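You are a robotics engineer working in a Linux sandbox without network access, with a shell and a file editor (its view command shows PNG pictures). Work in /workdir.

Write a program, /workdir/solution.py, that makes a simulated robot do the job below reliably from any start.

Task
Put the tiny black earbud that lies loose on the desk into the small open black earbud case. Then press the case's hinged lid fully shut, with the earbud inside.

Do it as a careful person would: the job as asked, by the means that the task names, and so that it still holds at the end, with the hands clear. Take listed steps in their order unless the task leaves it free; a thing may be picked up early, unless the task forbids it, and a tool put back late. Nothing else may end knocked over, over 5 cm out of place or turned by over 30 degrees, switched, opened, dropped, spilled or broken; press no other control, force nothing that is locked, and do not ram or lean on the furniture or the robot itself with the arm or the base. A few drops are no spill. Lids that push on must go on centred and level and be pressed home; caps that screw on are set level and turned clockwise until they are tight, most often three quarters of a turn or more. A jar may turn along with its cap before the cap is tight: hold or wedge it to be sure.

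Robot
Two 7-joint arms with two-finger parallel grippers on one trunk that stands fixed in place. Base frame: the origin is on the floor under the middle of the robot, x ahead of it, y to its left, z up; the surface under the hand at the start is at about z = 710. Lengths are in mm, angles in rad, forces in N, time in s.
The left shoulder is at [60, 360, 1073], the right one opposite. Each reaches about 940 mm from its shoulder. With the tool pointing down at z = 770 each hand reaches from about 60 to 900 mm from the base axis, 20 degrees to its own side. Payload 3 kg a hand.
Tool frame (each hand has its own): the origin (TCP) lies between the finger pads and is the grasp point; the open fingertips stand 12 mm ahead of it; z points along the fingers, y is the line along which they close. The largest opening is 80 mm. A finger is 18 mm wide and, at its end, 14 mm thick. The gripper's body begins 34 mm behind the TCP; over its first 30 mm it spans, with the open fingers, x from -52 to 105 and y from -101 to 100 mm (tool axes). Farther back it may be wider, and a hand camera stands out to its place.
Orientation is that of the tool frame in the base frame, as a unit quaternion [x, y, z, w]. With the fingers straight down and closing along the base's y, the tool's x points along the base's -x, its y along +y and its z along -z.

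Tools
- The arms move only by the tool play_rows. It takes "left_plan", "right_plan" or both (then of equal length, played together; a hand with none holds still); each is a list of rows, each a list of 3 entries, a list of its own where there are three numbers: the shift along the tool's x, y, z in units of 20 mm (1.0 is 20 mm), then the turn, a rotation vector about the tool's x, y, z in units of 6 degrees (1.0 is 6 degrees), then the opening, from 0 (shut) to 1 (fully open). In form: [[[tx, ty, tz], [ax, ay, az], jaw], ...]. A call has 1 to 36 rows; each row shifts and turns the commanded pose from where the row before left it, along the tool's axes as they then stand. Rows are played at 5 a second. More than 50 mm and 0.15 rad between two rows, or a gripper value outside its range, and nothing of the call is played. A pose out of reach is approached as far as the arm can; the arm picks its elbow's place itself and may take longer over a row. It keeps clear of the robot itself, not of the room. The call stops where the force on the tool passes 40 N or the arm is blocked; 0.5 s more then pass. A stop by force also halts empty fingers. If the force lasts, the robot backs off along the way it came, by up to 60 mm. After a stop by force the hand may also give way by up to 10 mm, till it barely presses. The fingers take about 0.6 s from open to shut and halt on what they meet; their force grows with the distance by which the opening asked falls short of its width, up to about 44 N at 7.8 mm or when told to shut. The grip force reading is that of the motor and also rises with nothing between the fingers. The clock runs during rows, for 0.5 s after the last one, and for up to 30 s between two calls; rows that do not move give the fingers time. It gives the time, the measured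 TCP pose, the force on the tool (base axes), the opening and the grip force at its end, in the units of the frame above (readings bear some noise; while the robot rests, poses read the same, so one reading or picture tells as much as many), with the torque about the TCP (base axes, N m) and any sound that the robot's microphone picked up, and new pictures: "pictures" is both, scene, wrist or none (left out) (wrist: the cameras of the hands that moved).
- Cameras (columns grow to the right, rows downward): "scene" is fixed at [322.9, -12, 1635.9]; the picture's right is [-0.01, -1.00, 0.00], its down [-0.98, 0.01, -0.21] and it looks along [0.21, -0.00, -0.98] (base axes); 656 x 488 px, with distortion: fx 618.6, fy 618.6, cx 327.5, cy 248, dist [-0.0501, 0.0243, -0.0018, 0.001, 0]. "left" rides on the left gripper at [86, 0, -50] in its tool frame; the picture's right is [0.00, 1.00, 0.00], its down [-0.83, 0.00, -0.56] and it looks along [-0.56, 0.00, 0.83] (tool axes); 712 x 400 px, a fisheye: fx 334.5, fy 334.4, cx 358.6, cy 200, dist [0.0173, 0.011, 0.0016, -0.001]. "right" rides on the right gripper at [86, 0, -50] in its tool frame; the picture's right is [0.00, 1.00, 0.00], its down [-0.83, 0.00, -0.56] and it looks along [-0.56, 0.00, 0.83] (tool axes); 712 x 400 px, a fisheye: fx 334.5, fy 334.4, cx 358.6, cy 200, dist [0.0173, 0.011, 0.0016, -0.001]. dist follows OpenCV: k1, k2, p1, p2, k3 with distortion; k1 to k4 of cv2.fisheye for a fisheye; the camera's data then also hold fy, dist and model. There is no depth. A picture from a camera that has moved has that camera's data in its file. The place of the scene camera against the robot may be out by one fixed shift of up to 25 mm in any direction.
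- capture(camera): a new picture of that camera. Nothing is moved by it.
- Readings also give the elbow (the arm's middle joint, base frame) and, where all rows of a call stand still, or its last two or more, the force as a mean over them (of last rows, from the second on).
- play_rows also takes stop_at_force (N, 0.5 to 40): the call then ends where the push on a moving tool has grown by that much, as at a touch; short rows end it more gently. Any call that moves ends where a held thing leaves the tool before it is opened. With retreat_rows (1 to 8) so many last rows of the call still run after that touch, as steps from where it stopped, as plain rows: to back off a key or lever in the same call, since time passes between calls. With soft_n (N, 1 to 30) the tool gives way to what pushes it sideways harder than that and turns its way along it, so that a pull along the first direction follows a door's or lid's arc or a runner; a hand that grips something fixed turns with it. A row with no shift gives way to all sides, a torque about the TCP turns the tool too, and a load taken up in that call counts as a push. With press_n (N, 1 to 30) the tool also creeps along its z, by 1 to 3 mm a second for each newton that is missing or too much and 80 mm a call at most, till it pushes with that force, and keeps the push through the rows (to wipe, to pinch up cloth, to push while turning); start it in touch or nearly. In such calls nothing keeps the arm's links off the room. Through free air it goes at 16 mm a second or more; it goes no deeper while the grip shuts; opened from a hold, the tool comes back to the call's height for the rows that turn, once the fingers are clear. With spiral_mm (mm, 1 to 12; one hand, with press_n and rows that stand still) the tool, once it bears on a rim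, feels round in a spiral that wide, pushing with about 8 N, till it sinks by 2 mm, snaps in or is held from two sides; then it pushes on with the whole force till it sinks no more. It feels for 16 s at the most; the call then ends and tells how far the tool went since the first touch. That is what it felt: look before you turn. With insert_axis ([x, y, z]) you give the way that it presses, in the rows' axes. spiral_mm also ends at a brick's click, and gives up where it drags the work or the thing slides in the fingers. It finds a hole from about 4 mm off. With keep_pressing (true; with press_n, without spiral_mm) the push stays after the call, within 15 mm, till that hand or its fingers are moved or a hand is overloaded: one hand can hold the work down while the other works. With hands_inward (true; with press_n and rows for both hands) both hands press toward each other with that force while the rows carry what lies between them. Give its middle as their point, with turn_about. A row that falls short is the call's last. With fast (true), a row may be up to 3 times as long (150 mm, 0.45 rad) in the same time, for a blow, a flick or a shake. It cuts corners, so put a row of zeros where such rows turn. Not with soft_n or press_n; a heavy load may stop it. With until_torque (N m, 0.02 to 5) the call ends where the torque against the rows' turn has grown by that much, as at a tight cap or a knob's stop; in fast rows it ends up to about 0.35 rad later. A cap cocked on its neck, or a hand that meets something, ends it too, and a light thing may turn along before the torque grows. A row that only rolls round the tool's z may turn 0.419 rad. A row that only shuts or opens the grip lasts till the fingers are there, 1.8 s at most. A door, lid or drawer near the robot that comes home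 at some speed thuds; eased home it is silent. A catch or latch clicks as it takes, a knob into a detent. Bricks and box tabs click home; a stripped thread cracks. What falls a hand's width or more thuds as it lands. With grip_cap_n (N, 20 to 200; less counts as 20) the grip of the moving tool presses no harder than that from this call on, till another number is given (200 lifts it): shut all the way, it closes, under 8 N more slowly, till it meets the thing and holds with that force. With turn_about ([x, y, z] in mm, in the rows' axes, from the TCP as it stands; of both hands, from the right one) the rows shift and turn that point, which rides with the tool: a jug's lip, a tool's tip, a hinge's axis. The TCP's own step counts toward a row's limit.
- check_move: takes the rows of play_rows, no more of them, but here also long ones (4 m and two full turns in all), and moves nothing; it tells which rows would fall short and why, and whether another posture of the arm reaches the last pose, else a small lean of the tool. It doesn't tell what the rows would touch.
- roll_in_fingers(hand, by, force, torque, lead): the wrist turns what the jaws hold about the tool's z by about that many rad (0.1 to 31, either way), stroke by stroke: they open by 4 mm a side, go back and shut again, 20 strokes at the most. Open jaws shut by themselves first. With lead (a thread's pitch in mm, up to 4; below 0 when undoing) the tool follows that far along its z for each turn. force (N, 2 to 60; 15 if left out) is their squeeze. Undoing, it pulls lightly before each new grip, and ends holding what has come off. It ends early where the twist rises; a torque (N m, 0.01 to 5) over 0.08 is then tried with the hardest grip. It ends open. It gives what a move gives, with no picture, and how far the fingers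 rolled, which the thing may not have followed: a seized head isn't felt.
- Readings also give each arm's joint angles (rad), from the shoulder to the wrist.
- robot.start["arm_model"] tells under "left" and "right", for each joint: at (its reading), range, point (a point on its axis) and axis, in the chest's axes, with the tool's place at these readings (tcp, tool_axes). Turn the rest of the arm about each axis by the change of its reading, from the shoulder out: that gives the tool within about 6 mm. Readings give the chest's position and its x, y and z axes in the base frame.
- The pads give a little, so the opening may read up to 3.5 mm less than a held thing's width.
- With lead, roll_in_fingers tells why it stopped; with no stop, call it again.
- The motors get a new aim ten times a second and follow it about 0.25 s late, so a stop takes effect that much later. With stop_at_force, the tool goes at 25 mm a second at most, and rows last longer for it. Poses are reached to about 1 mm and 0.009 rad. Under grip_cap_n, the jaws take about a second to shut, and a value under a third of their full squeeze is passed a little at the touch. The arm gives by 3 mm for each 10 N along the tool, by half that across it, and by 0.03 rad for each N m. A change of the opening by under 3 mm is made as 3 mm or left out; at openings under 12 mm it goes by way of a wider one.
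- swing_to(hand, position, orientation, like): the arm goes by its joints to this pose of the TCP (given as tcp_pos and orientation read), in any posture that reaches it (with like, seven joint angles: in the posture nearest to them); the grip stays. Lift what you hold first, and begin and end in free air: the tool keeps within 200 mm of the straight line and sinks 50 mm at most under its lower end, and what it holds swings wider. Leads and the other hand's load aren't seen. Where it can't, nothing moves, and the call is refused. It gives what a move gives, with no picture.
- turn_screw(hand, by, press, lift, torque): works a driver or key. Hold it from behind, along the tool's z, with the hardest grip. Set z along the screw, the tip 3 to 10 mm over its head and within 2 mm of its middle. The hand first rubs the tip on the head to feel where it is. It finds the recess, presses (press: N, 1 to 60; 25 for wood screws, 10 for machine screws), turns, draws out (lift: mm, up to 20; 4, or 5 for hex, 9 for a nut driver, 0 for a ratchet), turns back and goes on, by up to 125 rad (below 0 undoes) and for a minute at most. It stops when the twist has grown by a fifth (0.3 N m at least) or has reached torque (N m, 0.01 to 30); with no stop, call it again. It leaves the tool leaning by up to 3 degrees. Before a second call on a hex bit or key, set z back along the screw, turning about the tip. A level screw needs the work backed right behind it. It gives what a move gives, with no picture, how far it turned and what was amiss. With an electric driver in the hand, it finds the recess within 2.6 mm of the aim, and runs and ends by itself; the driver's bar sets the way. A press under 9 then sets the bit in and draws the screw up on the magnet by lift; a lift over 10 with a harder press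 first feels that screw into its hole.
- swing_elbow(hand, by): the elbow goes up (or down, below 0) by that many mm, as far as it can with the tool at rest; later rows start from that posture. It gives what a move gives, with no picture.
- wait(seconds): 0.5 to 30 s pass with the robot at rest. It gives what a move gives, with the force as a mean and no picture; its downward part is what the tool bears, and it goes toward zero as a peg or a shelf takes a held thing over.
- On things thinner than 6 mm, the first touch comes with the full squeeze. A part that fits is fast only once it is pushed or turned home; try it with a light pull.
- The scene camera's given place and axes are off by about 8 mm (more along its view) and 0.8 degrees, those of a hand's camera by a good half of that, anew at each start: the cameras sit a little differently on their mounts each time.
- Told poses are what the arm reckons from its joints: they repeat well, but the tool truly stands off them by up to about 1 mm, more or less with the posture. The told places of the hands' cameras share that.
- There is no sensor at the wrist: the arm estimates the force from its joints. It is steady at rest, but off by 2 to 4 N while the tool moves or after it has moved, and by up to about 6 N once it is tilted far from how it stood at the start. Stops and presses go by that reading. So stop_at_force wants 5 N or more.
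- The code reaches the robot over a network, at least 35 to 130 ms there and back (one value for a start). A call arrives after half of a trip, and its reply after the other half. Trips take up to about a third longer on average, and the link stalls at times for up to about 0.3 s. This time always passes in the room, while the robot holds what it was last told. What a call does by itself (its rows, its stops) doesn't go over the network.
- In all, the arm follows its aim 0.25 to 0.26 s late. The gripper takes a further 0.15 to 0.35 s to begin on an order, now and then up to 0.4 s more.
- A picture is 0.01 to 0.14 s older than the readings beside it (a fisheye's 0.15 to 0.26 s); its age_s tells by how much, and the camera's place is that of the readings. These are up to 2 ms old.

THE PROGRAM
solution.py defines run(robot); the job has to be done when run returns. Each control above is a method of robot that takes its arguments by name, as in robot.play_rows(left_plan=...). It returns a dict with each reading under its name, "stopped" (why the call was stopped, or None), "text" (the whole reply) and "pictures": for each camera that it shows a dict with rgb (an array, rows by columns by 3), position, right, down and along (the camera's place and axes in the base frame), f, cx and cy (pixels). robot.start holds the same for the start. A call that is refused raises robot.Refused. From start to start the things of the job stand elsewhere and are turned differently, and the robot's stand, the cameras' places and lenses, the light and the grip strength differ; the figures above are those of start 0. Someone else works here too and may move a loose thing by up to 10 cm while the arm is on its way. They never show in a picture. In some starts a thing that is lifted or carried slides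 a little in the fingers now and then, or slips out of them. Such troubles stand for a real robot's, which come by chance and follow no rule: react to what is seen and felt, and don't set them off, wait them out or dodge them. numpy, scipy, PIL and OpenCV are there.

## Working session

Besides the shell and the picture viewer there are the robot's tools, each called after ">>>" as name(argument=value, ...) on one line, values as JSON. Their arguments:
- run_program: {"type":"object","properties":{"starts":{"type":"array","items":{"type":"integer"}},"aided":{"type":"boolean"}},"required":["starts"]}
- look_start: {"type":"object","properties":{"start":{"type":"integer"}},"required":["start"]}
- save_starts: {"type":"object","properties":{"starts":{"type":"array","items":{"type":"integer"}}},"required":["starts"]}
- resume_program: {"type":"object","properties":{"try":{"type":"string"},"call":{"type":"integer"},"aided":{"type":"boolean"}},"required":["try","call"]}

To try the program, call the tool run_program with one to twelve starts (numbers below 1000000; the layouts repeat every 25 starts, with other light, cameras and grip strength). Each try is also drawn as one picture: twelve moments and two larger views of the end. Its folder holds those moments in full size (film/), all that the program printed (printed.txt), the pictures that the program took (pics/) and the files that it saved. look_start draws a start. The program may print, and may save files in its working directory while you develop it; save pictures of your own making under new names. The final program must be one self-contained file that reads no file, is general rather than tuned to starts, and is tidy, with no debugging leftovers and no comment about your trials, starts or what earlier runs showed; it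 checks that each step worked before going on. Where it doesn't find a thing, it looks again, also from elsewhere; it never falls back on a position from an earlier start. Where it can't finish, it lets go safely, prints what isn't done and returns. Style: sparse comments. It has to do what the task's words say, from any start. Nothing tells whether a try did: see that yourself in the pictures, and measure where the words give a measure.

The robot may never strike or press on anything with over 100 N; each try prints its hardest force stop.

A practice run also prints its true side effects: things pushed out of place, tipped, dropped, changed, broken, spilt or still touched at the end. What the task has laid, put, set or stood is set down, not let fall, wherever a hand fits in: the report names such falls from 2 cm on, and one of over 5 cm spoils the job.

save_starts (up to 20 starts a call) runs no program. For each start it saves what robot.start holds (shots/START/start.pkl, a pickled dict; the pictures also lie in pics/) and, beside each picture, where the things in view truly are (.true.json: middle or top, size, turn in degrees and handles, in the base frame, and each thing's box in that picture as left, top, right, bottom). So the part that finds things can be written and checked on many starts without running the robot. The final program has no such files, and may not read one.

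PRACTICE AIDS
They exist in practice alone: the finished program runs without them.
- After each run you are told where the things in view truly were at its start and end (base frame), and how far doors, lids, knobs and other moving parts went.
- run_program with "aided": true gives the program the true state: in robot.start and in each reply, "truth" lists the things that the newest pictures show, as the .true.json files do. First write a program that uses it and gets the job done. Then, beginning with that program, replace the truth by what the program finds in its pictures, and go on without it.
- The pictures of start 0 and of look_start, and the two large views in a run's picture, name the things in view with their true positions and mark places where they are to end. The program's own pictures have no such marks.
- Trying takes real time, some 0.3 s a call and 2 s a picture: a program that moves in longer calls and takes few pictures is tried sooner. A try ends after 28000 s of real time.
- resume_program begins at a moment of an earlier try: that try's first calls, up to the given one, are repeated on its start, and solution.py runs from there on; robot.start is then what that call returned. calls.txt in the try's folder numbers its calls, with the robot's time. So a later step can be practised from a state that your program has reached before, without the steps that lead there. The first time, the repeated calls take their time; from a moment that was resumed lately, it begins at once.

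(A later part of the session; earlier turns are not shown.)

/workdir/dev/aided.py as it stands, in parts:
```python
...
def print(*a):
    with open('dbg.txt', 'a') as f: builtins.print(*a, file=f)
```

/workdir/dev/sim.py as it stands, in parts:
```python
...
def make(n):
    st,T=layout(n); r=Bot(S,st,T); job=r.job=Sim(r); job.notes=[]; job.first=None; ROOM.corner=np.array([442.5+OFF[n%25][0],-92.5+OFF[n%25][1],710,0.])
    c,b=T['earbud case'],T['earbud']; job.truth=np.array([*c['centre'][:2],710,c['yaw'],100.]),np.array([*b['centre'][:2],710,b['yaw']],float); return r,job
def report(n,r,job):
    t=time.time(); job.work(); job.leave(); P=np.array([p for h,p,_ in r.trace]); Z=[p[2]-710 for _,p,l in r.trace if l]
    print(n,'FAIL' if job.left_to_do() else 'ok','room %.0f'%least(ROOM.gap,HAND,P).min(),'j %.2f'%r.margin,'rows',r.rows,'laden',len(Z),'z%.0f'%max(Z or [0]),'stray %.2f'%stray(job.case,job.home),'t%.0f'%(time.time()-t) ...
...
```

```bash
cd /workdir; cat src/d_plan.py
```

```text
# ---------------------------------------------------------------- strokes: a few poses that do one thing, with a cost

def corners(strokes):
    return np.swapaxes(strokes, 0, 1)


def steps(strokes, step=7):
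    """The poses along the strokes, last first."""
    return np.concatenate([between(corners(strokes), step)[::-1], strokes[None, :, 0]])


def keeps(poses, *rules):
    """Which strokes, given as their poses step by step, obey every rule (gap, shape, margin)."""
    clear = np.ones(poses.shape[1], bool)
    for step in poses:
        for gap, shape, margin in rules:
            clear[clear] = least(gap, shape, step[clear]) > margin
    return clear


def case_alone(lid):
    """The gap to the case in its own frame."""
    return functools.partial(case_gap, case=np.array([0, 0, 0, 0, lid]))


def dipping(goal, rise, slant=1):
    """Strokes that come down to the goal, along the fingers or (slant 0) upright."""
    down = tool_axes(goal)[..., 2]
    down[:, :2] *= np.reshape(slant, (-1, 1))
    return np.stack([shifted(goal, down * (rise / down[:, 2])[:, None]), goal], 1)


def tip_over(spot, height, yaw, pitch, side):
    """Poses with a fingertip's lowest part at that spot; side 0 is both fingers, shut."""
    poses = np.c_[np.zeros((len(yaw), 2)), height + tip_drop(pitch), yaw, pitch, 80 * np.abs(side)]
    tip = np.c_[-8.75 * np.sign(pitch), 47 * side, np.full(len(yaw), 12)]
    poses[:, :2] = spot - np.einsum("nij,nj->ni", tool_axes(poses), tip)[:, :2]
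    return poses


def pick_strokes(bud):
    """Grips from all sides. Off centre, one finger sweeps the earbud to the other."""
    grips = np.array([(46, 0), (64, 16), (64, -16), (80, 22), (80, -22), (80, 27), (80, -27)])
    hovers = np.array([(0, 30, 0), (25, 25, 4), (-25, 25, 4), (40, 12, 9), (-40, 12, 9)])
    yaw, pitch, grip, hover = combine(range(0, 360, 6), PITCHES, range(len(grips)), range(len(hovers))).T
    (opening, aside), (back, up, penalty) = grips[grip.astype(int)].T, hovers[hover.astype(int)].T
    goal = np.c_[bud[:2] + heading(yaw - 90) * aside[:, None], bud[2] + 1.5 + tip_drop(pitch), yaw, pitch, opening]
    cost = penalty + (pitch / 12) ** 2 + (aside / 7) ** 2 + (wrap(yaw - bud[3], 90) / 7) ** 2
    cost += np.abs(wrap(yaw - bud[3], 180)) / 45
    return np.stack([shifted(goal, np.c_[heading(yaw) * back[:, None], up]), goal], 1), cost


@functools.cache
def insert_strokes(grip_pitch, width, lid, shallow):
    """In the case's frame, each as deep as it can go or (shallow) with the fingers hardly past the rim.

    Only jaws that close along the case's length fit in. An earbud that is let go at a tilt, or clips
    the rim, tumbles and may end upright in the lid's way.
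    """
    cargo, gap, found, costs = held_bud(grip_pitch), case_alone(lid), [], []
    left = combine(range(0, 360, 10), PITCHES, (0, -10, 10))
    left = left[np.abs(left[:, 1] - grip_pitch) <= np.where(left[:, 0] % 180 == 90, 24, 0)]
    for fall, across in combine((1, 3, 5, 8, 11) * (not shallow) + (14, 17.5, 21, 26, 31), (0, -2, 2)):
        yaw, pitch, along = left.T
        goal = np.c_[np.zeros((len(left), 3)), yaw, pitch, np.full(len(left), width)]
        points = placed(cargo, goal)
        goal[:, :2] = np.c_[along, 0 * along + across] - points[..., :2].mean(1)
        goal[:, 2] = CASE_FLOOR + fall + np.maximum(tip_drop(pitch) - 1.5, -points[..., 2].min(1))
        strokes = dipping(goal, max(CASE_RIM + 11 - CASE_FLOOR - fall, 6))
        fit = keeps(steps(strokes), (gap, FINGERS, 2.8 if shallow or fall < 10 else 2), (gap, cargo, 0.8), (gap, PALM, 4))
        fit[fit] = keeps(steps(opened(strokes[fit], width + RELEASE)), (gap, FINGERS, 0.7))
        cost = (pitch / 12) ** 2 + np.abs(along) / 3 + across ** 2 + np.abs(pitch - grip_pitch) * (0.2 + fall ** 2 / 16)
        found.append(strokes[fit])
        costs.append(cost[fit] + 1.3 * fall + 40 * (fall > 20))
        left = left[~fit]
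    return np.concatenate(found), np.concatenate(costs)


def lid_spot(length, depth, angle):
    """Where a point of the lid lies, that far from the hinge and from the lid's rim."""
    return HINGE + turn("x", -angle) @ [0, -length, depth]


@functools.cache
def shut_strokes(angle):
    """In the case's frame: a fingertip rides on the lid as it turns.

    The hinge is too stiff for a level push, which would only slide the case. So an upright lid is
    drawn over by its top edge while the finger bears on it; after that it can be pressed down.
    """
    yaw, pitch, side, along = combine(range(0, 360, 10), PITCHES, (0, 1, -1), (0, -10, 10)).T
    ahead, aside = np.abs(heading(yaw)).T
    sole = np.where(side, 7, 14) * ahead + 8.75 * aside * (pitch == 0)  # half the tip's lowest part, across the case
    if angle > UPRIGHT:
        spots = [lid_spot(LID_LENGTH, 6, stage) + [0, 0, 1] for stage in (angle, (angle + LEANING) / 2, LEANING)]
        back = -sole  # a load on the edge's far side would hold the lid open
    else:
        spots = [lid_spot(27, LID, stage) for stage in (angle, angle / 2, 0)]
        back = sole
    spots = [spots[0] + [0, 0, 16], *spots, spots[-1] * [1, 1, 0] + [0, 0, spots[0][2] + 8]]
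    strokes = np.stack([tip_over(np.c_[along, across + back], height, yaw, pitch, side) for _, across, height in spots], 1)
    fit = keeps(corners(strokes), (case_alone(LID_OPEN), PALM, 4))
    cost = (pitch / 12) ** 2 + (14 - sole) / 2 + 4 * np.abs(side) + np.abs(along) / 3
    return strokes[fit], cost[fit]


def riding(pose, case, end):
    """From above the lid: the poses that keep the fingertip on it, without slipping, till it stands at end."""
    poses, count = [], int((case[4] - end) / 5) + 2
    forward = np.r_[heading(case[3] - 90), 0] * np.radians(case[4] - end) / (count - 1)
    for angle in np.linspace(case[4], end, count):
        for _ in range(8):
            gaps = lid_gap(points := placed(TIP_SKIN, pose), [*case[:4], angle])
            pose = raised(pose, -gaps.min())
        poses.append(pose)
        pose = shifted(pose, forward * (points[gaps.argmin(), 2] - case[2] - CASE_RIM))
    return np.array(poses)


@functools.cache
def hook_strokes(along, lid):
    """In the case's frame: one finger dips into it, that far from its middle."""
    found, costs = [], []
    left = combine(range(0, 360, 10), PITCHES, (1, -1), (0, 1))
    for depth, inward, across in combine((9, 6), (0, 4), (0, -4, 4)):
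        yaw, pitch, side, slant = left.T
        goal = tip_over(np.array([along - np.sign(along) * inward, across]), CASE_RIM - depth, yaw, pitch, side)
        strokes = dipping(goal, depth + 7, slant)
        fit = keeps(steps(strokes), (case_alone(lid), FINGERS, 2.2))
        fit[fit] = keeps(corners(strokes[fit]), (case_alone(lid), PALM, 6))
        found.append(strokes[fit])
        costs.append(((pitch / 12) ** 2 + inward / 2 + abs(across) / 2 + 9 - depth)[fit])
        left = left[~fit]
    return np.concatenate(found), np.concatenate(costs)


@functools.cache
def clasp_strokes(lid):
    """In the case's frame: grips on the shut case or on its upright lid, across it or end to end."""
    side, skew, pitch, along, slant = combine(
        range(0, 360, 90), (0, -12, 12, -24, 24), range(-60, 79, 6) if lid else PITCHES,
        (0, -13, 13, -24, 24) if lid else (0, -9, 9, -16, 16), (1, 0, 2)).T
    endwise = side % 180 > 0
    goal = np.c_[along, 0 * along, 3 + tip_drop(pitch), side + skew, pitch, np.where(endwise, 80, 30 if lid else 58)]
    if lid:
        goal[:, 1], goal[:, 2] = lid_spot(20, LID / 2, lid)[1], np.where(endwise, 41, 49 - (along / 9) ** 2)
        goal[:, :3] -= 4 * tool_axes(goal)[..., 2]
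    strokes = dipping(goal, (62 if lid else 39.3) + tip_drop(pitch) - goal[:, 2], slant)
    fit = (~endwise | (along == 0)) & ((np.abs(skew) < 20) | endwise & (not lid)) & ((pitch != 0) | (slant == 1))
    fit[fit] = keeps(steps(strokes[fit]), (case_alone(lid), HAND, 4))
    cost = (pitch / 14) ** 2 + np.abs(along) / 3 + 8 * (endwise != bool(lid)) + np.abs(skew) / 2 + np.abs(slant - 1)
    return strokes[fit], cost[fit]


def stray(places, home):
    """How far out of place a thing is; 1 is the most that it may be."""
    return np.maximum(np.linalg.norm(places[..., :2] - home[:2], axis=-1) / 50, np.abs(wrap(places[..., 3] - home[3])) / 30)


def trailed(case, along, pulls, count=12):
    """The places that the case passes while a finger inside draws it along; it swings in behind the finger."""
    places, step = [np.tile(case, (len(pulls), 1))], pulls * (1 - 6 / np.linalg.norm(pulls, axis=1, keepdims=True)) / count
    for _ in range(count):
        place = places[-1].copy()
        lever = along[:, None] * heading(place[:, 3])
        place[:, 3] += np.degrees(lever[:, 0] * step[:, 1] - lever[:, 1] * step[:, 0]) / (along ** 2 + 44 ** 2)
        place[:, :2] += lever + step - along[:, None] * heading(place[:, 3])
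        places.append(place)
    return np.array(places)


# ---------------------------------------------------------------- planning

def cheapest(graph):
    """The nodes on the cheapest way from the first to the last, or None."""
    before = sparse.csgraph.dijkstra(graph, indices=0, return_predecessors=True)[1]
    chain = [len(before) - 1]
    while chain[-1] > 0:
        chain.append(before[chain[-1]])
    return np.array(chain[::-1]) if chain[-1] == 0 else None


def shunned(poses, faults):
    return 5.0 ** (span(poses[:, None], faults) < 55).sum(1)


class Planner:
    """Chooses strokes and routes for one arm among the furniture, the case and the earbud."""

    MARGINS = np.array([ROOMY, 11.0])

    def __init__(self, arm, room, case, bud, grip=None, daring=False, wary=False, shallow=False):
        self.arm, self.room, self.case, self.bud, self.grip = arm, room, case, bud, grip
        self.daring, self.shallow, self.low = daring, shallow, grip is not None and not wary
        self.lid = 0 if case is None or case[4] <= AJAR else 10 * int(case[4] / 10 + 0.65)
        self.shape = HAND if grip is None else np.vstack([HAND, held_bud(grip[0])])

    def case_gap(self, points):
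        return np.full(points.shape[:-1], 99.0) if self.case is None else case_gap(points, self.case)

    def bud_gap(self, points):
        return np.full(points.shape[:-1], 99.0) if self.bud is None else bud_gap(points, self.bud)

    def gaps(self, poses):
        """For each pose, its distance from the furniture and from all else."""
        points = placed(self.shape, poses)
        low = points[..., 2] < DESK + 75
        others = np.full(low.shape, 99.0)
        others[low] = np.min([gap(points[low]) for gap in (self.room.ground_gap, self.case_gap, self.bud_gap)], 0)
        return np.stack([self.room.gap(points).min(-1), others.min(-1)], -1)

    def rank(self, strokes, cost, fits=None, tight=None, count=6):
        """The best few strokes that are safe and within reach, as (cost, stroke)."""
        tight = tight or (GRAZING if self.daring else TIGHT)
        strokes = self.arm.unwrapped(strokes)
        travel = span(self.arm.pose, strokes[:, 0])
        cost = cost + (0.01 if self.grip is None else 0.03) * travel + 2 * (travel > 12)
        order = np.argsort(cost)
        order = order[self.arm.within_reach(strokes[order]).all(1)]
        best = []
        for batch in np.array_split(order, len(order) // 400 + 1):
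            if not len(batch) or len(best) >= count and best[-1][0] < cost[batch[0]]:
                break
            batch = batch[keeps(corners(strokes[batch]), (self.room.gap, PALM[::6], tight),
                                (self.room.gap, self.shape, tight), (self.room.ground_gap, PALM, 6))]
            if len(batch) and fits:
                batch = batch[fits(strokes[batch])]
            if len(batch):
                slack, room = self.arm.foresee(self.room, corners(strokes[batch]), jump=True).min(1)
                room = np.minimum(room, least(self.room.gap, self.shape, steps(strokes[batch], 14)).min(0))
                total = cost[batch] + np.interp(room, [GRAZING, 10, ROOMY], [80, 24, 0]) + 30 * np.maximum(0.2 - slack, 0)
                good = (room > tight) & (slack > 0)
                best = sorted(best + list(zip(total[good], batch[good])))[:count]
        return [(total, strokes[number]) for total, number in best]

    def exposure(self, poses):
        """The harm if the earbud slipped here: it may bounce off the desk, and it is hard to see on the mat."""
        spot, height = poses[:, :3], poses[:, 2] - DESK
        return (self.grip is not None) * (6 * (self.room.from_edge(spot) < height / 2) + 2 * (self.room.level(spot) > DESK))

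    def rates(self, poses, limits):
        """What a mm of travel costs. The earbud is best carried low over the bare desk; else the hand flies high."""
        gaps = np.concatenate([self.gaps(part) for part in np.array_split(poses, len(poses) // 200 + 1)])
        height = poses[:, 2] - DESK
        extra = np.maximum(height - 50, 0) / 5 if self.low else np.maximum(95 - height, 0) / 25
        extra += self.exposure(poses)
        extra += ((np.maximum(self.MARGINS - gaps, 0) / [3.5, 3]) ** 2).sum(-1)
        return np.where((gaps < limits).any(-1), BARRED, 1 + extra)

    def tolls(self, a, b, limits, faults):
        """What straight legs cost."""
        poses = np.linspace(a, b, 12).reshape(-1, 6)
        return span(a, b) * (self.rates(poses, limits) * shunned(poses, faults)).reshape(12, -1).mean(0)

    def scatter(self, start, goal, count):
        """Random poses round the straight way, between the start and the goal."""
        share = RANDOM.uniform(-0.3, 1.3, (count, 1)).clip(0, 1)
        spread = RANDOM.choice([12, 25, 50, 100], (count, 1)) * [1, 1, 1, 0.3, 0.12, 0]
        spread[::2, 2] *= 0.15 if self.low else 1.3
        poses = start + share * (goal - start) + RANDOM.normal(size=(count, 6)) * spread
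        return np.vstack([start, poses[self.arm.within_reach(poses) & (poses[:, 2] > DESK + 15)], goal])

    def route(self, stroke, count):
        """A cheap free path to the stroke's start over so many random poses, as (cost, path), or None."""
        start, goal, faults = self.arm.pose, stroke[0], np.zeros((0, 6))
        limits = np.minimum(self.gaps(np.array([start, goal])).min(0) - 1, [TIGHT + 2, 5])
        nodes = self.scatter(start, goal, count)
        rate = self.rates(nodes, limits)
        nodes, rate = nodes[rate < BARRED], rate[rate < BARRED]
        length, near = spatial.KDTree(nodes * SPAN).query(nodes * SPAN, min(20, len(nodes)))
        graph = sparse.csr_array(((length * (1 + length / 60) * (rate[:, None] + rate[near]) / 2).ravel(),
                                  (np.repeat(range(len(nodes)), near.shape[1]), near.ravel())))
        graph = graph.maximum(graph.T)
        for _ in range(150):
            chain = cheapest(graph)
            if chain is None or len(faults) > min(count, 6):
                return None
            a, b = chain[:-1], chain[1:]
            barred = self.tolls(nodes[a], nodes[b], limits, faults[:0]) > BARRED / 12
            if barred.any():
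                graph[a[barred], b[barred]] = np.inf
                continue
            i, j = np.triu_indices(len(chain), 1)
            i, j = np.array([i, j])[:, (j - i < 3) | (i % 2 + j % 2 == 0) | (j == len(chain) - 1)]
            shortcuts = 25 + self.tolls(nodes[chain[i]], nodes[chain[j]], limits, faults)
            path = nodes[chain[cheapest(sparse.csr_array((shortcuts, (i, j)), (len(chain),) * 2))]]
            poses, whole = between(path, 6), np.concatenate([path[1:], stroke[1:]])
            rates, (slack, room) = self.rates(poses, limits - 1), self.arm.foresee(self.room, whole[:, None])[..., 0]
            at_work = room[len(between(path, 25)) - 1:].min()
            strained = (slack <= 0) | (room < min(room[0] - 1, np.clip(at_work - 1, GRAZING, TIGHT + 2)))
            bad = np.concatenate([poses[rates == BARRED], between([start, *whole], 25)[strained]])
            if not len(bad):
                return rates.mean() * span(path[:-1], path[1:]).sum(), path[1:]
            faults = np.vstack([faults, bad[len(bad) // 2]])
            graph.data *= shunned(nodes, faults[-1:])[graph.indices]
        return None

    def looks(self, target, yaw, distance, slant, opening):
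        """Poses from which the hand's camera has a free view of the target in the middle of its picture."""
        swing, tilt, scale = combine(range(-120, 121, 15), range(-30, 16, 5), (0.85, 1, 1.15, 1.4)).T
        poses = opened(np.c_[np.zeros((len(swing), 3)), yaw + swing, 34 - slant + tilt, 0 * swing], opening)
        axes = tool_axes(poses)
        eyes = target - (scale * distance)[:, None] * (axes @ SIGHT)
        poses[:, :3] = eyes - axes @ CAMERA
        view = self.room.gap(np.linspace(eyes, target + [0, 0, 25], 20)).min(0)
        cost = np.abs(swing) + np.abs(tilt) + 100 * np.abs(scale - 1) + 4 * np.maximum(30 - view, 0)
        high = keeps(poses[None], (self.room.ground_gap, HAND, 70))
        return self.rank(poses[high, None], (cost + 10 * self.exposure(poses))[high], tight=25)

    def picks(self):
        def fits(strokes):
            closing = [strokes[:, -1] * [1, 1, 1, 1, 1, share] for share in (0.7, 0.45, 0.2)]
            return keeps(np.concatenate([closing, steps(strokes, 12)]),
                         (self.room.ground_gap, FINGERS, 1.2), (self.case_gap, HAND, 4))

        strokes, cost = pick_strokes(self.bud)
        prospects = self.prospects()
        cost += np.interp(strokes[:, -1, 4], PITCHES, np.minimum(prospects - prospects.min(), REGRIP))
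        spot = strokes[:, -1, :3]
        good = (self.room.level(spot) == self.bud[2]) & (self.room.from_edge(spot) > 8)
        return self.rank(strokes[good], cost[good], fits)

    def lays(self):
        """Strokes that set the held earbud down on the bare desk."""
        bay, (pitch, width) = self.room.bay(sky=35), self.grip
        crowding = np.maximum(70 - self.room.sky(bay), 0) + np.maximum(110 - np.linalg.norm(bay - self.case[:3], axis=1), 0)
        spot, yaw = combine(range(len(bay)), range(0, 360, 30)).T.astype(int)
        goal = np.c_[bay[spot] + [0, 0, 2 + tip_drop(pitch)], yaw, np.tile([pitch, width], (len(yaw), 1))]
        strokes = dipping(goal, 25, 0)
        clear = keeps(corners(strokes), (self.case_gap, FINGERS, 25), (self.case_gap, PALM, 10))
        return self.rank(strokes[clear], crowding[spot[clear]] / 2)

    def inserts(self, grip=None, **options):
        strokes, cost = insert_strokes(*grip or self.grip, self.lid, self.shallow)
        return self.rank(attach(strokes, self.case), cost, **options)

    def prospects(self):
        """What putting the earbud in will cost after a grip at each pitch."""
        return np.array([(self.inserts((pitch, 15), count=1) or [(BARRED,)])[0][0] for pitch in PITCHES])

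    def shuts(self, **options):
        strokes, cost = shut_strokes(round(self.case[4] / 4) * 4)
        return self.rank(attach(strokes, self.case), cost, **options)

    def clasps(self, **options):
        strokes, cost = clasp_strokes(self.lid)
        return self.rank(attach(strokes, self.case), cost, **options)

    def carries(self, goals, misses):
        """Strokes that lift the case a little and set it down at one of those places."""
        def fits(strokes):
            return keeps(steps(strokes, 14), (self.bud_gap, HAND, 4))

        goals = np.c_[goals[:, :3], self.case[3] + wrap(goals[:, 3] - self.case[3])]
        clasps = self.clasps(count=9999)
        if not clasps or not len(goals):
            return []
        cost, first = map(np.array, zip(*clasps[::len(clasps) * len(goals) // 150000 + 1]))
        lasts = [attach(shifted(first[:, ::-1], -self.case[:3]), goal - [0, 0, 0, self.case[3]]) for goal in goals]
        strokes = [np.concatenate([first, raised(first[:, 1:], 8), raised(last[:, :1], 8), last], 1) for last in lasts]
        return self.rank(np.concatenate(strokes), np.add.outer(misses, cost).ravel(), fits)

    def returns(self, home):
        shifts = np.vstack([circle(radius, 0, count) for radius, count in ((0, 1), (14, 6), (26, 10), (35, 14))])
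        spot, twist = combine(range(len(shifts)), (0, -10, 10, -19, 19)).T
        shifts = shifts[spot.astype(int)]
        goals = home[:4] + np.c_[shifts, twist]
        miss = (np.linalg.norm(shifts, axis=1) / 11) ** 2 + (twist / 7) ** 2
        good = self.passable(np.array([np.broadcast_to(home[:4], goals.shape), goals]))
        return self.carries(goals[good], miss[good])

    def regrips(self, home):
        """Strokes that carry the case to the middle of the open, turned as it was at home, where most grips can be had."""
        bay = self.room.bay()
        spot, twist = combine(range(0, len(bay), 3), (0, -30, 30, -60, 60)).T
        goals = np.c_[bay[spot.astype(int)], home[3] + twist]
        miss = np.linalg.norm(goals[:, :3] - bay.mean(0), axis=1) + np.abs(twist) / 2
        fresh = stray(goals, self.case) > 0.8
        return self.carries(goals[fresh], miss[fresh])

    def rescues(self, home):
        """Strokes that carry the case some way toward the open and toward how it stood at home."""
        def plight(places):
            astray = np.linalg.norm(places[:, :2] - home[:2], axis=1) + np.abs(wrap(places[:, 3] - home[3]))
            return self.room.from_bay(places) + astray / 2 + np.maximum(120 - self.bud_gap(places[:, :3]), 0) / 4

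        here = self.case[:4]
        goals = here + combine(*[range(-120, 121, 15)] * 2, [0], range(-90, 91, 15))
        goals = goals[plight(goals) < plight(here[None]) - 8]
        goals = goals[self.passable(np.linspace(here + 0 * goals, goals, 8))]
        return self.carries(goals, 40 + plight(goals))

    def returnable(self, home):
        """Whether the case is in its place, or could be taken back there once it is shut."""
        shut = Planner(self.arm, self.room, np.r_[self.case[:4], 0], None)
        return stray(self.case, home) < 0.72 or bool(shut.clasps(tight=15, count=1))

    def workable(self, tight):
        """Whether what is left to do can be done with the case where it stands."""
        if self.bud is not None:
            kinds = [insert_strokes(pitch, 15, self.lid, self.shallow) for pitch in PITCHES[PITCHES > -30]]
            strokes, cost = map(np.concatenate, zip(*kinds))
            good = cost < (45 if tight > GRAZING else BARRED)
            if not self.rank(attach(strokes[good], self.case), cost[good], tight=tight, count=1):
                return False
        return bool(self.shuts(tight=tight, count=1))

    def pulls(self, worker, home, needed):
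        """Strokes that draw the case to where the worker's hand can get at it, or at least toward there.

        Each comes as (cost, stroke, the case's place after it).
        """
        if self.daring and not needed:
            return []
        along, length, direction = combine((-16, 16), range(30, 211, 15), range(-114, 115, 12)).T
        pulls = heading(self.case[3] + direction) * (np.sign(along) * length)[:, None]
        tracks = trailed(self.case, along, pulls)
        ends, free = tracks[-1], self.passable(tracks)

        def hooks(useful, order, extra, count, good=lambda end: True):
            found, tried = [], []
            for i in np.flatnonzero(useful)[np.argsort(order[useful])]:
                like = [j for j in tried if along[j] == along[i]]
                if len(like) < count and all(np.linalg.norm(pulls[i] - pulls[j]) > 24 for j in like) and good(ends[i]):
                    tried.append(i)
                    found += self.hooks(along[i], pulls[i], tracks[:, i], extra[i])
            return found

        extra = (length + np.maximum(120 - self.bud_gap(ends[:, :3]), 0)) / 8 + 15 * (stray(ends, home) > 0.72)
        found = hooks(free & (self.room.sky(ends) > 45), extra, extra, 5,
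                      lambda end: Planner(worker, self.room, end, self.bud, shallow=self.shallow).workable(17))
        if not any(cost < 70 for cost, *_ in found):
            now, left = self.room.from_bay(self.case), self.room.from_bay(ends)
            found += hooks(free & (left < now - 15) & (length < 100), left + length / 2, 50 + (left + length) / 8, 8)
        return sorted(found, key=lambda entry: entry[0])[:8]

    def passable(self, track):
        """Which of the case's tracks stay away from the desk's and the mat's edges and from other things."""
        turned = np.concatenate([heading(track[..., 3]), 0 * track[..., :1]], -1)
        tips = track[..., :3] + np.multiply.outer([-16, 16], turned)
        room, clear = self.room, True
        for gap, margin in ((room.from_edge, 28), (room.from_mat_edge, 28), (self.bud_gap, 42), (room.gap, 35)):
            gaps = gap(tips).min(0)
            clear &= (gaps > np.minimum(margin, gaps[0] - 1)).all(0)
        return clear

    def hooks(self, along, pull, track, extra):
        def fits(strokes):
            clear = keeps(steps(strokes, 15), (self.room.ground_gap, FINGERS, 3), (self.bud_gap, HAND, 4))
            for share, place in zip(np.linspace(0, 1, len(track))[2::2], track[2::2]):
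                poses = strokes[None, clear, 1] + share * np.r_[pull, 0, 0, 0, 0]
                lid = functools.partial(lid_gap, case=place)
                clear[clear] = keeps(poses, (lid, PALM, 5), (lid, FINGERS, 0))
            return clear

        strokes, cost = hook_strokes(along, self.lid)
        strokes = attach(strokes, self.case)
        strokes = np.concatenate([strokes, shifted(strokes[:, ::-1], np.r_[pull, 0])], 1)
        cost = cost + extra + abs(track[-1, 3] - track[0, 3]) / 8
        return [(*entry, track[-1]) for entry in self.rank(strokes, cost, fits, count=2)]
```

```bash
cd /workdir; cat dev/sim.py; cat dev/z8.py | head -30; cat src/c_arm.py
```

```text
"""Offline run of the job on a kinematic stand-in: python sim.py 0 1 2 ..."""
from fake import *
import itertools
OFF={0:(0,0),1:(0,0),2:(-50,-50),3:(0,50),4:(50,-50),5:(300,0),6:(0,50),7:(0,50),8:(50,0),9:(-100,0),10:(-50,0),11:(0,0),12:(-50,-50),13:(-50,50),14:(-250,-50),15:(-100,-100),16:(100,0),17:(-200,0),18:(0,50),19:(-200,100),20:(0,50),21:(-200,0),22:(-50,50),23:(0,0),24:(0,-50)}
S=load(['src/a_geometry.py','src/b_vision.py','src/c_arm.py','src/d_plan.py','src/e_job.py']); globals().update({k:v for k,v in S.items() if k not in('load','__name__')})
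np.set_printoptions(suppress=True,precision=1,linewidth=200)
ROOM=Room(np.zeros(4)); S['askew']=lambda *a:0
class Bot(Fake):
    def play_rows(s,left_plan=None,right_plan=None,**kw):
        h='left' if left_plan else 'right'; a=s.arms[h]; p,R=s.pose[h]; q=np.array([s.state[h+'_joint angles']],float)
        for t,w,jaw in left_plan or right_plan:
            assert np.linalg.norm(t)*20<=50 and np.radians(np.linalg.norm(w)*6)<=.15,(t,w)
            s.rows+=1; p=p+R@t*20; R=R@Rot.from_rotvec(np.array(w)*6,degrees=True).as_matrix()
            for _ in range(12):
                tcp,ax,P,A=a.chain(q); J=np.concatenate([np.cross(A,tcp-P)/1000,A],-1)[:,0].T
                e=np.r_[(p-tcp[0])/1000,Rot.from_matrix(R@ax[0].T).as_rotvec()]
                if np.abs(e).max()<1e-4: break
                d=J.T@np.linalg.solve(J@J.T+1e-4*np.eye(6),e); q=q+d/max(np.abs(d).max()/0.15,1)
            s.margin=min(s.margin,np.minimum(q-a.limits[:,0],a.limits[:,1]-q).min())
            width=jaw*80 or (s.held if s.job.arm.squeezing else 0); s.state[h+'_width']=width
            s.trace.append((h,np.r_[p,np.degrees(np.arctan2(-R[0,1],R[1,1])),np.degrees(np.arctan2(R[2,0],-R[2,2])),width],s.job.grip is not None))
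        s.pose[h]=p,R; s.state.update({h+'_tcp_pos':p,h+'_orientation':Rot.from_matrix(R).as_quat(),h+'_joint angles':q[0]})
        return dict(s.reply(),text='heard: click' if s.job.case is not None and s.job.case[4]<=UPRIGHT else '')
class Sim(Job):
    def find_desk(s):
        for arm in s.arms: arm.move(arm.home,step=35)
        s.arm.move(s.FIRST_LOOKS[0],step=35); s.room=ROOM
    def calibrate(s):
        if not s.arm.calibrated:
            list(itertools.islice(s.tour(s.overviews()),2)); s.arm.calibrated=True; s.search(None)
    def look(s): return None
    def search(s,views):
        if s.bud is not None and s.picks: s.bud[3]=s.bud[3]
        if s.case is None: s.case,s.bud=s.truth; s.home=s.case.copy() if s.first is None else s.first
        if s.hunch==1: s.stowed=True
        s.unsure=set()
    def confirm(s,thing): return np.zeros(3)
    def feel(s,pose): return 0.
    def carry(s,stroke):
        s.robot.held={80:63,58:33,30:11}[round(stroke[1,5])]; Job.carry(s,stroke)
        if s.case[4]>90 and stroke[1,5]<40: s.case[4]=90
    def lay_down(s): s.notes.append('LAY'); return Job.lay_down(s)
    def approach(s,what,thing,*a):
        s.robot.held=15
        r=Job.approach(s,what,thing,*a); g=r[0][1]; name={4:'draw',6:'carry'}[len(r[0])] if 'the case' in what else what.split()[0]
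        room=least(s.room.gap,HAND,between(r[0],5)).min()
        s.notes.append('%s%s[p%.0f r%.0f%s]'%(name,'L'*(s.arm.side=='left'),g[4],room,' fall%.0f tilt%.0f ac%.0f y%.0f'%(placed(held_bud(s.grip[0]),g)[:,2].min()-s.case[2]-CASE_FLOOR,g[4]-s.grip[0],to_local(placed(held_bud(s.grip[0]),g).mean(0),s.case)[1],wrap(g[3]-s.case[3])) if what=='put the earbud in' else ' o%.0f d%.0f'%(g[5],wrap(g[3]-s.bud[3],90)) if name=='grip' else ' %.0fmm'%np.linalg.norm(r[0][2,:2]-g[:2]) if name=='draw' else ' lid%.0f o%.0f %.0fmm %.0fdeg'%(s.case[4],g[5],np.linalg.norm(r[0][4,:2]-g[:2]),r[0][4,3]-g[3]) if name=='carry' else ''))
        return r
def make(n):
    st,T=layout(n); r=Bot(S,st,T); job=r.job=Sim(r); job.notes=[]; job.first=None; ROOM.corner=np.array([442.5+OFF[n%25][0],-92.5+OFF[n%25][1],710,0.])
    c,b=T['earbud case'],T['earbud']; job.truth=np.array([*c['centre'][:2],710,c['yaw'],100.]),np.array([*b['centre'][:2],710,b['yaw']],float); return r,job
def report(n,r,job):
    t=time.time(); job.work(); job.leave(); P=np.array([p for h,p,_ in r.trace]); Z=[p[2]-710 for _,p,l in r.trace if l]
    print(n,'FAIL' if job.left_to_do() else 'ok','room %.0f'%least(ROOM.gap,HAND,P).min(),'j %.2f'%r.margin,'rows',r.rows,'laden',len(Z),'z%.0f'%max(Z or [0]),'stray %.2f'%stray(job.case,job.home),'t%.0f'%(time.time()-t),*job.notes,flush=True)
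if __name__=='__main__':
    for n in map(int,sys.argv[1:]): report(n,*make(n))
from vl import *
for r in sorted(p.split('/')[-2] for p in glob.glob('/workdir/runs/*/log.pkl')):
    if r[:3]<'023' and r!='020_start107': continue
    for e in load(r):
        if e['laden'] and (e['tag']=='fetch' or r[:3]=='020'):
            v=view_of(e,e['mount']); R=v.tool; print('%s:%.2f'%(r[-3:],askew(v,np.degrees(np.arctan2(R[2,0],-R[2,2])))),end=' ')

# ---------------------------------------------------------------- one arm

class Arm:
    def __init__(self, robot, side):
        self.robot, self.side = robot, side
        model = robot.start["arm_model"][side]
        chest, origin = np.array(robot.start["chest axes"]), np.array(robot.start["chest position"])
        self.zero, self.limits = np.array(model["at"]), np.array(model["range"])
        self.pivots, self.axes = np.array(model["point"]) @ chest + origin, unit(np.array(model["axis"]) @ chest)
        self.tcp, self.tool = np.array(model["tcp"]) @ chest + origin, (np.array(model["tool_axes"]) @ chest).T
        self.home = np.array([390, 440 if side == "left" else -440, 1080, 0, 0, 80.0])
        self.mount = np.zeros(6)
        self.calibrated = self.squeezing = self.clicked = False
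        self.reply = robot.start
        self.pose = np.zeros(6)
        self.resync()

    def receive(self, reply):
        self.reply = reply
        self.clicked |= any(line.startswith("heard") and "click" in line for line in reply["text"].splitlines())

    def read(self, name):
        return np.array(self.reply[f"{self.side}_{name}"], float)

    def measured(self):
        return self.read("tcp_pos"), Rotation.from_quat(self.read("orientation")).as_matrix()

    def resync(self):
        self.aim = position, axes = self.measured()
        yaw = np.degrees(np.arctan2(-axes[0, 1], axes[1, 1]))
        pitch = np.degrees(np.arctan2(axes[2, 0], -axes[2, 2]))
        self.pose = np.r_[position, self.pose[3] + wrap(yaw - self.pose[3]), pitch, self.read("width")]

    def play(self, poses, hold=0, **options):
        """One row for each pose; a stop raises Retry."""
        poses = list(poses) + [poses[-1]] * hold
        for first in range(0, len(poses), 36):
            rows = []
            for pose in poses[first:first + 36]:
                (position, axes), self.aim, self.pose = self.aim, (pose[:3], tool_axes(pose)), pose
                twist = Rotation.from_matrix(axes.T @ self.aim[1]).as_rotvec(degrees=True)
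                jaw = 0.0 if self.squeezing else float(np.clip(pose[5] / 80, 0, 1))
                rows.append([((pose[:3] - position) @ axes / 20).tolist(), (twist / 6).tolist(), jaw])
            try:
                self.receive(self.robot.play_rows(**{f"{self.side}_plan": rows}, **options))
            except self.robot.Refused as refusal:
                self.resync()
                raise Retry(f"a move was refused: {refusal}")
            if self.reply["stopped"] or "now the measured one" in self.reply["text"]:
                self.resync()
                raise Retry(f"the arm stopped: {self.reply['stopped']}")

    def move(self, *path, step=8.0, **options):
        poses = []
        for goal in path:
            start = poses[-1] if poses else self.pose
            if span(start, goal) > 0.01 or not poses:
                poses += [*between(np.array([start, goal]), step), goal]
        self.play(poses, **options)

    def rest(self):
        self.receive(self.robot.wait(seconds=0.5))

    def squeeze(self):
        self.squeezing = True
        self.play([self.pose], hold=9, grip_cap_n=20)
        self.pose = opened(self.pose, self.read("width"))
        return self.pose[5]

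    def release(self, opening):
        self.squeezing = False
        self.play([opened(self.pose, opening)], hold=4)

    def unwrapped(self, strokes):
        """The strokes with their yaw in the turn that suits the last joint."""
        way = np.sign(self.axes[6] @ self.tool[:, 2])
        middle = self.pose[3] + way * np.degrees(self.read("joint angles")[6] - self.limits[6].mean())
        strokes = strokes.copy()
        strokes[..., 3] += middle + wrap(strokes[:, :1, 3] - middle) - strokes[:, :1, 3]
        return strokes

    def within_reach(self, poses):
        """A quick test: whether the wrist can lie within an arm's length of the shoulder."""
        along = tool_axes(poses)[..., 2]
        offset = poses[..., :3] - 207 * along - self.pivots[0]
        ahead = (offset * along).sum(-1)
        return np.hypot(np.linalg.norm(offset - ahead[..., None] * along, axis=-1) - 88, ahead) < 716

    def chain(self, joints):
        axes, shift = np.tile(np.eye(3), (len(joints), 1, 1)), np.zeros((len(joints), 3))
        pivots, hinges = [], []
        for pivot, axis, angle in zip(self.pivots, self.axes, (joints - self.zero).T):
            pivots.append(axes @ pivot + shift)
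            hinges.append(axes @ axis)
            axes = axes @ Rotation.from_rotvec(np.outer(angle, axis)).as_matrix()
            shift = pivots[-1] - axes @ pivot
        return axes @ self.tcp + shift, axes @ self.tool, np.array(pivots), np.array(hinges)

    def foresee(self, room, path, jump=False):
        """The joint travel left (rad; below 0 out of reach) and the links' gap, step by step along paths.

        The arm is moved as its controller would. With jump, the way to a path's first pose doesn't count.
        """
        path = np.concatenate([np.broadcast_to(self.pose, path[:1].shape), path])
        joints = np.tile(self.read("joint angles"), (path.shape[1], 1))
        low, high = self.limits.T.copy()
        low[3] = 0.6  # the arm is stretched out near this elbow angle
        slack, gaps = [], []
        lead = len(between(path[:2], 25)) - 1 if jump else 0
        for poses in between(path, 25):
            for sweep in range(5):
                tcp, axes, pivots, hinges = self.chain(joints)
                twist = Rotation.from_matrix(tool_axes(poses) @ np.swapaxes(axes, 1, 2)).as_rotvec()
                error = np.c_[(poses[:, :3] - tcp) / 1000, twist]
                jacobian = np.concatenate([np.cross(hinges, tcp - pivots) / 1000, hinges], -1).transpose(1, 2, 0)
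                square = jacobian @ np.swapaxes(jacobian, 1, 2) + 1e-5 * np.eye(6)
                change = (np.swapaxes(jacobian, 1, 2) @ np.linalg.solve(square, error[..., None]))[..., 0]
                joints = joints + change / np.maximum(np.abs(change).max(1, keepdims=True) / 0.3, 1)
                if sweep and np.mean(np.abs(error).max(1) < 0.02) > 0.9:
                    break
            elbow, wrist, offset = pivots[3], pivots[4], hinges[5] * 78
            links = np.array([wrist, wrist + offset, wrist + offset + 0.25 * (elbow - wrist), (wrist + elbow) / 2, elbow])
            gaps.append(np.minimum(room.gap(links), links[..., 2] - DESK).min(0) - LINK_RADIUS)
            slack.append(np.where(np.abs(error).max(1) > 0.02, -1, np.minimum(joints - low, high - joints).min(1) - 0.1))
        return np.array([slack[lead:], gaps[lead:]])
```

```bash
cd /workdir; cat src/a_geometry.py; cat dev/inside.py; ls runs/063_start802/pics | head -8; ls runs/063_start802/film
```

```text
"""Put the loose earbud into its open case, then press the lid shut.

Lengths are in mm and angles in degrees. The place of a thing is [x, y, z, yaw], with the lid's
angle added for the case. A hand pose is [x, y, z, yaw, pitch, opening].
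"""
import functools

import cv2
import numpy as np
from scipy import ndimage, optimize, sparse, spatial
from scipy.spatial.transform import Rotation

DESK = 710.0
MAT = 4.0

CASE_HALF = np.array([32.65, 17.65])
CASE_CORNER, CASE_WALL, CASE_FLOOR, CASE_RIM = 14.0, 2.4, 3.5, 20.0
HINGE = np.array([0.0, 17.2, CASE_RIM])
LID, LID_LENGTH, LID_OPEN = 12.3, 36.0, 100.0
UPRIGHT, LEANING = 58, 48  # a lid that stands steeper than the first is drawn over to the second
AJAR = 20  # up to this angle, a picture doesn't tell the lid from a shut one
BUD_RADIUS, BUD_HEIGHT = 9.0, 12.0

PITCHES = np.arange(-48, 49, 6)
RELEASE = 5.0  # the jaws open by this much to let go inside the case
ROOMY, TIGHT, GRAZING = 22.0, 7.0, 3.0  # distances from the furniture: wanted, usual least, last resort

SPAN = np.array([1, 1, 1, 2.7, 3, 0.3])
REGRIP, BARRED = 35, 1e6  # costs, as the planner counts them
RANDOM = np.random.default_rng(0)


class Retry(Exception):
    """A step did not work; look again and start it anew."""


class OutOfReach(Retry):
    """The working hand has no safe way to do a step."""


# ---------------------------------------------------------------- geometry

def unit(v):
    return v / np.linalg.norm(v, axis=-1, keepdims=True)


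def wrap(angle, period=360):
    return (angle + period / 2) % period - period / 2


def combine(*choices):
    return np.stack(np.meshgrid(*choices, indexing="ij"), -1).reshape(-1, len(choices)).astype(float)


def heading(angle):
    return np.stack([np.cos(np.radians(angle)), np.sin(np.radians(angle))], -1)


def turn(axis, angle):
    c, s = heading(angle)
    return np.array([[c, -s, 0], [s, c, 0], [0, 0, 1]] if axis == "z" else [[1, 0, 0], [0, c, -s], [0, s, c]])


def to_world(points, place):
    return points @ turn("z", place[3]).T + place[:3]


def to_local(points, place):
    return (points - place[:3]) @ turn("z", place[3])


def attach(poses, place):
    """Poses given in a thing's frame, in the base frame."""
    return np.concatenate([to_world(poses[..., :3], place), poses[..., 3:] + [place[3], 0, 0]], -1)


def tool_axes(pose):
    yaw, pitch = np.radians(pose[..., 3]), np.radians(pose[..., 4])
    c, s, level, lean = np.cos(yaw), np.sin(yaw), np.cos(pitch), np.sin(pitch)
    columns = ([-c * level, -s * level, lean], [-s, c, 0 * c], [-c * lean, -s * lean, -level])
    return np.stack([np.stack(column, -1) for column in columns], -1)


def shifted(poses, by):
    return poses + np.concatenate([by, np.zeros_like(by)], -1)


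def raised(poses, by):
    return poses + [0, 0, by, 0, 0, 0]


def opened(poses, opening):
    return poses * [1, 1, 1, 1, 1, 0] + [0, 0, 0, 0, 0, opening]


def span(a, b):
    """About how far the hand's outer parts go between two poses."""
    return np.linalg.norm((b - a) * SPAN, axis=-1)


def between(path, step):
    """Evenly spaced poses along the path or paths, without the first."""
    legs = [np.linspace(a, b, int(span(a, b).max(initial=0) // step) + 2)[1:] for a, b in zip(path[:-1], path[1:])]
    return np.concatenate([np.asarray(path)[:0], *legs])


def box_points(low, high, step):
    points = combine(*(np.linspace(a, b, int((b - a) / step) + 2) for a, b in zip(low, high)))
    return points[((points == low) | (points == high)).any(1)]


def circle(radius, z, count):
    angle = np.linspace(0, 2 * np.pi, count, endpoint=False)
    return np.c_[radius * np.cos(angle), radius * np.sin(angle), np.full(count, z)]


def box_gap(points, low, high, corner=0.0):
    """Signed distance from a box whose upright edges are rounded."""
    x, y, z = np.moveaxis(np.maximum(np.subtract(low, points), np.subtract(points, high)), -1, 0)
    return edge_gap(edge_gap(x + corner, y + corner) - corner, z)


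def rod_gap(points, a, b, radius, far_radius=None):
    length = np.linalg.norm(np.subtract(b, a))
    offset = points - a
    along = offset @ np.subtract(b, a) / length
    across = np.sqrt(np.maximum((offset ** 2).sum(-1) - along ** 2, 0))
    across -= np.interp(along, [0, length], [radius, far_radius or radius])
    return edge_gap(across, np.maximum(-along, along - length))


def edge_gap(a, b):
    return np.hypot(np.maximum(a, 0), np.maximum(b, 0)) + np.minimum(np.maximum(a, b), 0)


def lid_gap(points, case):
    shut = (to_local(points, case) - HINGE) @ turn("x", -case[4]) + HINGE
    return box_gap(shut, [-CASE_HALF[0], HINGE[1] - LID_LENGTH, CASE_RIM], [*CASE_HALF, CASE_RIM + LID], CASE_CORNER)


def case_gap(points, case):
    gap = np.linalg.norm(points - case[:3], axis=-1) - 75
    near = gap < 30
    local, inner = to_local(points[near], case), CASE_HALF - CASE_WALL
    body = np.maximum(box_gap(local, [*-CASE_HALF, 0], [*CASE_HALF, CASE_RIM], CASE_CORNER),
                      -box_gap(local, [*-inner, CASE_FLOOR], [*inner, 99], CASE_CORNER - CASE_WALL))
    gap[near] = np.minimum(body, lid_gap(points[near], case))
    return gap


def bud_gap(points, bud):
    return rod_gap(points, bud[:3], bud[:3] + [0, 0, BUD_HEIGHT], BUD_RADIUS)


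# ---------------------------------------------------------------- the hand's shape, in the tool frame

def marked(points, side):
    """Points with a fourth entry: 1 or -1 on a finger, 0 where they don't move with the jaws."""
    return np.c_[points * [1, side or 1, 1], np.full(len(points), side)]


FINGER_TIP = box_points([-8.75, 0, -4.6], [8.75, 14.3, 12], 4.5)
FINGER_LINK = np.array([(x, 12 + out * 10 + y, -4.6 - back) for x, y, back, out in
                        ((x, y, back, min(back / 16.4, 1)) for x, y, back in
                         box_points([-10.5, -4, 3], [10.5, 4.5, 29], 7))])
FINGERS = np.vstack([marked(part, side) for side in (1, -1) for part in (FINGER_TIP, FINGER_LINK)])
TIP_SKIN = np.vstack([marked(box_points([-8.75, 0, -4.6], [8.75, 14.3, 12], 0.8), side) for side in (1, -1)])
WRIST_BULGE = np.array([(x * (1 + (y + 26) / 210), y, z) for x, y, z in box_points([-42, -91, -158], [42, -26, -110], 22)])
PALM = marked(np.vstack([
    box_points([-22, -103, -118], [22, 102, -34], 17),
    box_points([-53, -17, -85], [-30, 17, -47], 18),
    box_points([72, -15, -85], [106, 15, -50], 18),
    WRIST_BULGE,
    np.linspace([25, 0, -103], [75, 0, -80], 5),
    circle(33, -95, 10),
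    *(circle(46, z, 14) for z in range(-110, -300, -22))]), 0)
HAND = np.vstack([FINGERS, PALM])
LINK_RADIUS = 59.0
CAMERA, SIGHT = np.array([86, 0, -50]), np.array([-0.56, 0, 0.83])


def placed(shape, poses):
    axes = np.swapaxes(tool_axes(poses), -1, -2)
    spread = shape[:, 3:] * (poses[..., None, 5:] / 2 * axes[..., 1:2, :])
    return shape[:, :3] @ axes + spread + poses[..., None, :3]


def least(gap, shape, poses):
    """The smallest gap of any point of the shape, for each pose."""
    flat = poses.reshape(-1, 6)
    gaps = [gap(placed(shape, flat[i:i + 200])).min(1) for i in range(0, len(flat), 200)]
    return np.concatenate(gaps or [[]]).reshape(poses.shape[:-1])


def tip_drop(pitch):
    """How far the lowest corner of a finger lies under the TCP."""
    return 12 * np.cos(np.radians(pitch)) + 8.75 * np.abs(np.sin(np.radians(pitch)))


def held_bud(pitch):
    """The earbud's points in the tool frame after a grip at that pitch."""
    points = np.vstack([circle(BUD_RADIUS - inset, z, 8) for z, inset in ((0, 2), (3, 0.5), (9, 0.5), (BUD_HEIGHT, 2))])
    return marked((points - [0, 0, 1.5 + tip_drop(pitch)]) @ tool_axes(np.array([0, 0, 0, 0, pitch])), 0)


# ---------------------------------------------------------------- the workstation

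class Room:
    """The desk and what stands on it, laid out from the near left corner of its mat."""

    FRONT, LEFT, MAT_DEPTH = -4.5, 397.5, 338.5
    MIC = np.array([121.5, 216.5, 149.5])
    MIC_AXIS = np.array([-0.385, -0.894, -0.232])
    CELL, FIRST_CELL = 8.0, np.array([-400, -480, -10])

    def __init__(self, corner):
        self.corner = corner
        cells = np.moveaxis(np.indices((135, 150, 85)), 0, -1) * self.CELL + self.FIRST_CELL
        self.field = np.array([self.furniture(layer) for layer in cells], np.float32)

    def furniture(self, p):
        mic, axis = self.MIC, self.MIC_AXIS
        return np.min([
            rod_gap(p, mic + 77 * axis, mic - 65 * axis, 28),
            rod_gap(p, mic - 60 * axis, mic - 130 * axis, 20),
            rod_gap(p, [157, 310, 178], [258, 357, 174], 19),  # the microphone's boom
            rod_gap(p, [33, 325, 90], [248, 352, 115], 15),
            rod_gap(p, [33, 325, 0], [33, 325, 110], 20),
            rod_gap(p, [248, 352, 90], [248, 352, 195], 20),
            box_gap(p, [-18, 285, -20], [65, 361, 20]),
            rod_gap(p, [318.5, 98.5, 0], [318.5, 98.5, 172], 30, 40),  # tumbler
            box_gap(p, [160, 385, -20], [255, 570, 192]),  # headset
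            box_gap(p, [2, -600, -20], [228, -162, 28]),  # keyboard
            box_gap(p, [342, -900, -20], [800, 22, 165]),  # phone, monitors and their riser
            box_gap(p, [362, -900, -20], [800, 152, 100]),
            box_gap(p, [447, -900, 220], [800, 158, 700]),
            box_gap(p, [455, 220, -20], [800, 370, 280])], 0)  # lamp

    def gap(self, points):
        cells = np.moveaxis((to_local(points, self.corner) - self.FIRST_CELL) / self.CELL, -1, 0)
        return ndimage.map_coordinates(self.field, cells, order=1, mode="nearest", prefilter=False)

    def mat_gap(self, points):
        return box_gap(to_local(points, self.corner), [0, -900, -400], [self.MAT_DEPTH, 0, MAT], 8)

    def ground_gap(self, points):
        """Distance from the desk top, the mat and the robot's own shelf."""
        gap = points[..., 2] - DESK
        low = gap < 60
        desk = edge_gap(gap[low], -3 - self.from_edge(points[low]))
        shelf = box_gap(points[low], [-500, -900, 0], [185, 900, 742])
        gap[low] = np.min([desk, self.mat_gap(points[low]), shelf], 0)
        return gap

    def sky(self, places):
        """How much room there is above the places."""
        return self.gap(places[:, None, :3] + np.outer([70, 110, 150, 190], [0, 0, 1])).min(1)

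    def bay(self, sky=62):
        """Points of the bare desk with that much room above them."""
        points = to_world(combine(range(40, 180, 10), range(45, 200, 10), [0]), self.corner)
        return points[self.sky(points) > sky]

    def from_bay(self, places):
        return spatial.KDTree(self.bay()).query(places[..., :3])[0]

    def from_mat_edge(self, points):
        return np.abs(self.mat_gap(points * [1, 1, 0] + [0, 0, DESK - 200]))

    def level(self, points):
        return DESK + MAT * (self.mat_gap(points * [1, 1, 0] + [0, 0, DESK]) < 0)

    def from_edge(self, points):
        local = to_local(points, self.corner)
        return np.minimum(local[..., 0] - self.FRONT, self.LEFT - local[..., 1])

"""For each run: the two wrist pictures round the first lid stroke, and the last. python dev/inside.py 030"""
import sys,glob,cv2,numpy as np,os
ims=[]
for d in sorted(glob.glob(f'/workdir/runs/{sys.argv[1]}_*')):
    fs=[f for f in sorted(glob.glob(d+'/pics/*.png')) if 'scene' not in f and int(os.path.basename(f)[:3])]
    n=np.array([int(os.path.basename(f)[:3]) for f in fs]); k=int(np.argmax(np.diff(n)))
    for f in fs[k-1],fs[-1]:
        im=cv2.imread(f)[130:270,285:435].copy(); im=(255*(im/255)**.55).astype(np.uint8); im=cv2.resize(im,None,fx=1.4,fy=1.4,interpolation=cv2.INTER_CUBIC)
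        cv2.putText(im,d.split('start')[-1]+' '+os.path.basename(f)[:3],(4,16),0,.5,(0,0,255),1); ims.append(im)
c=8; ims+=[0*ims[0]]*(-len(ims)%c)
cv2.imwrite('/workdir/dev_a.png',np.vstack([np.hstack(ims[i:i+c]) for i in range(0,len(ims),c)]))
000_left.json
000_left.png
000_right.json
000_right.png
000_scene.json
000_scene.png
006_right.json
006_right.png
00_0s.png
01_20s.png
02_94s.png
03_110s.png
04_155s.png
05_227s.png
06_275s.png
07_347s.png
08_417s.png
09_462s.png
10_549s.png
11_641s.png
```

```bash
cd /workdir/dev; cat > z10.py <<'E'
from sim import *
import sys
r,job=make(2); c,b=job.truth; job.first=c.copy(); job.truth=np.array([577,-18,710,107,0.]),None
job.stowed=job.latched=True; job.picks=1
report(2,r,job); print(job.case,job.home)
E
timeout 400 python z10.py
cat > z11.py <<'E'
from sim import *
import sys
x,y,a=map(float,sys.argv[1:4])
r,job=make(2); c,b=job.truth; job.first=c.copy(); job.truth=np.array([x,y,710,a,100.]),b
report(2,r,job); print(job.case,job.home)
E
python - <<'E'
import cv2,numpy as np
fs=['01_20s','02_94s','04_155s','05_227s','08_417s','11_641s']
ims=[cv2.imread(f'/workdir/runs/063_start802/film/{f}.png') for f in fs]
print(ims[0].shape)
ims=[(255*(im/255)**.7).astype(np.uint8)[180:480,60:420] for im in ims]
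cv2.imwrite('/workdir/dev_a.png',np.vstack([np.hstack(ims[:3]),np.hstack(ims[3:])]))
E
```

```text
(400, 640, 3)Traceback (most recent call last):
  File "/workdir/dev/z10.py", line 5, in <module>
    report(2,r,job); print(job.case,job.home)
    ~~~~~~^^^^^^^^^
  File "/workdir/dev/sim.py", line 53, in report
    t=time.time(); job.work(); job.leave(); P=np.array([p for h,p,_ in r.trace]); Z=[p[2]-710 for _,p,l in r.trace if l]
                   ~~~~~~~~^^
  File "sol", line 1532, in work
  File "sol", line 1528, in next_step
  File "sol", line 1521, in left_to_do
TypeError: 'NoneType' object is not subscriptable
```

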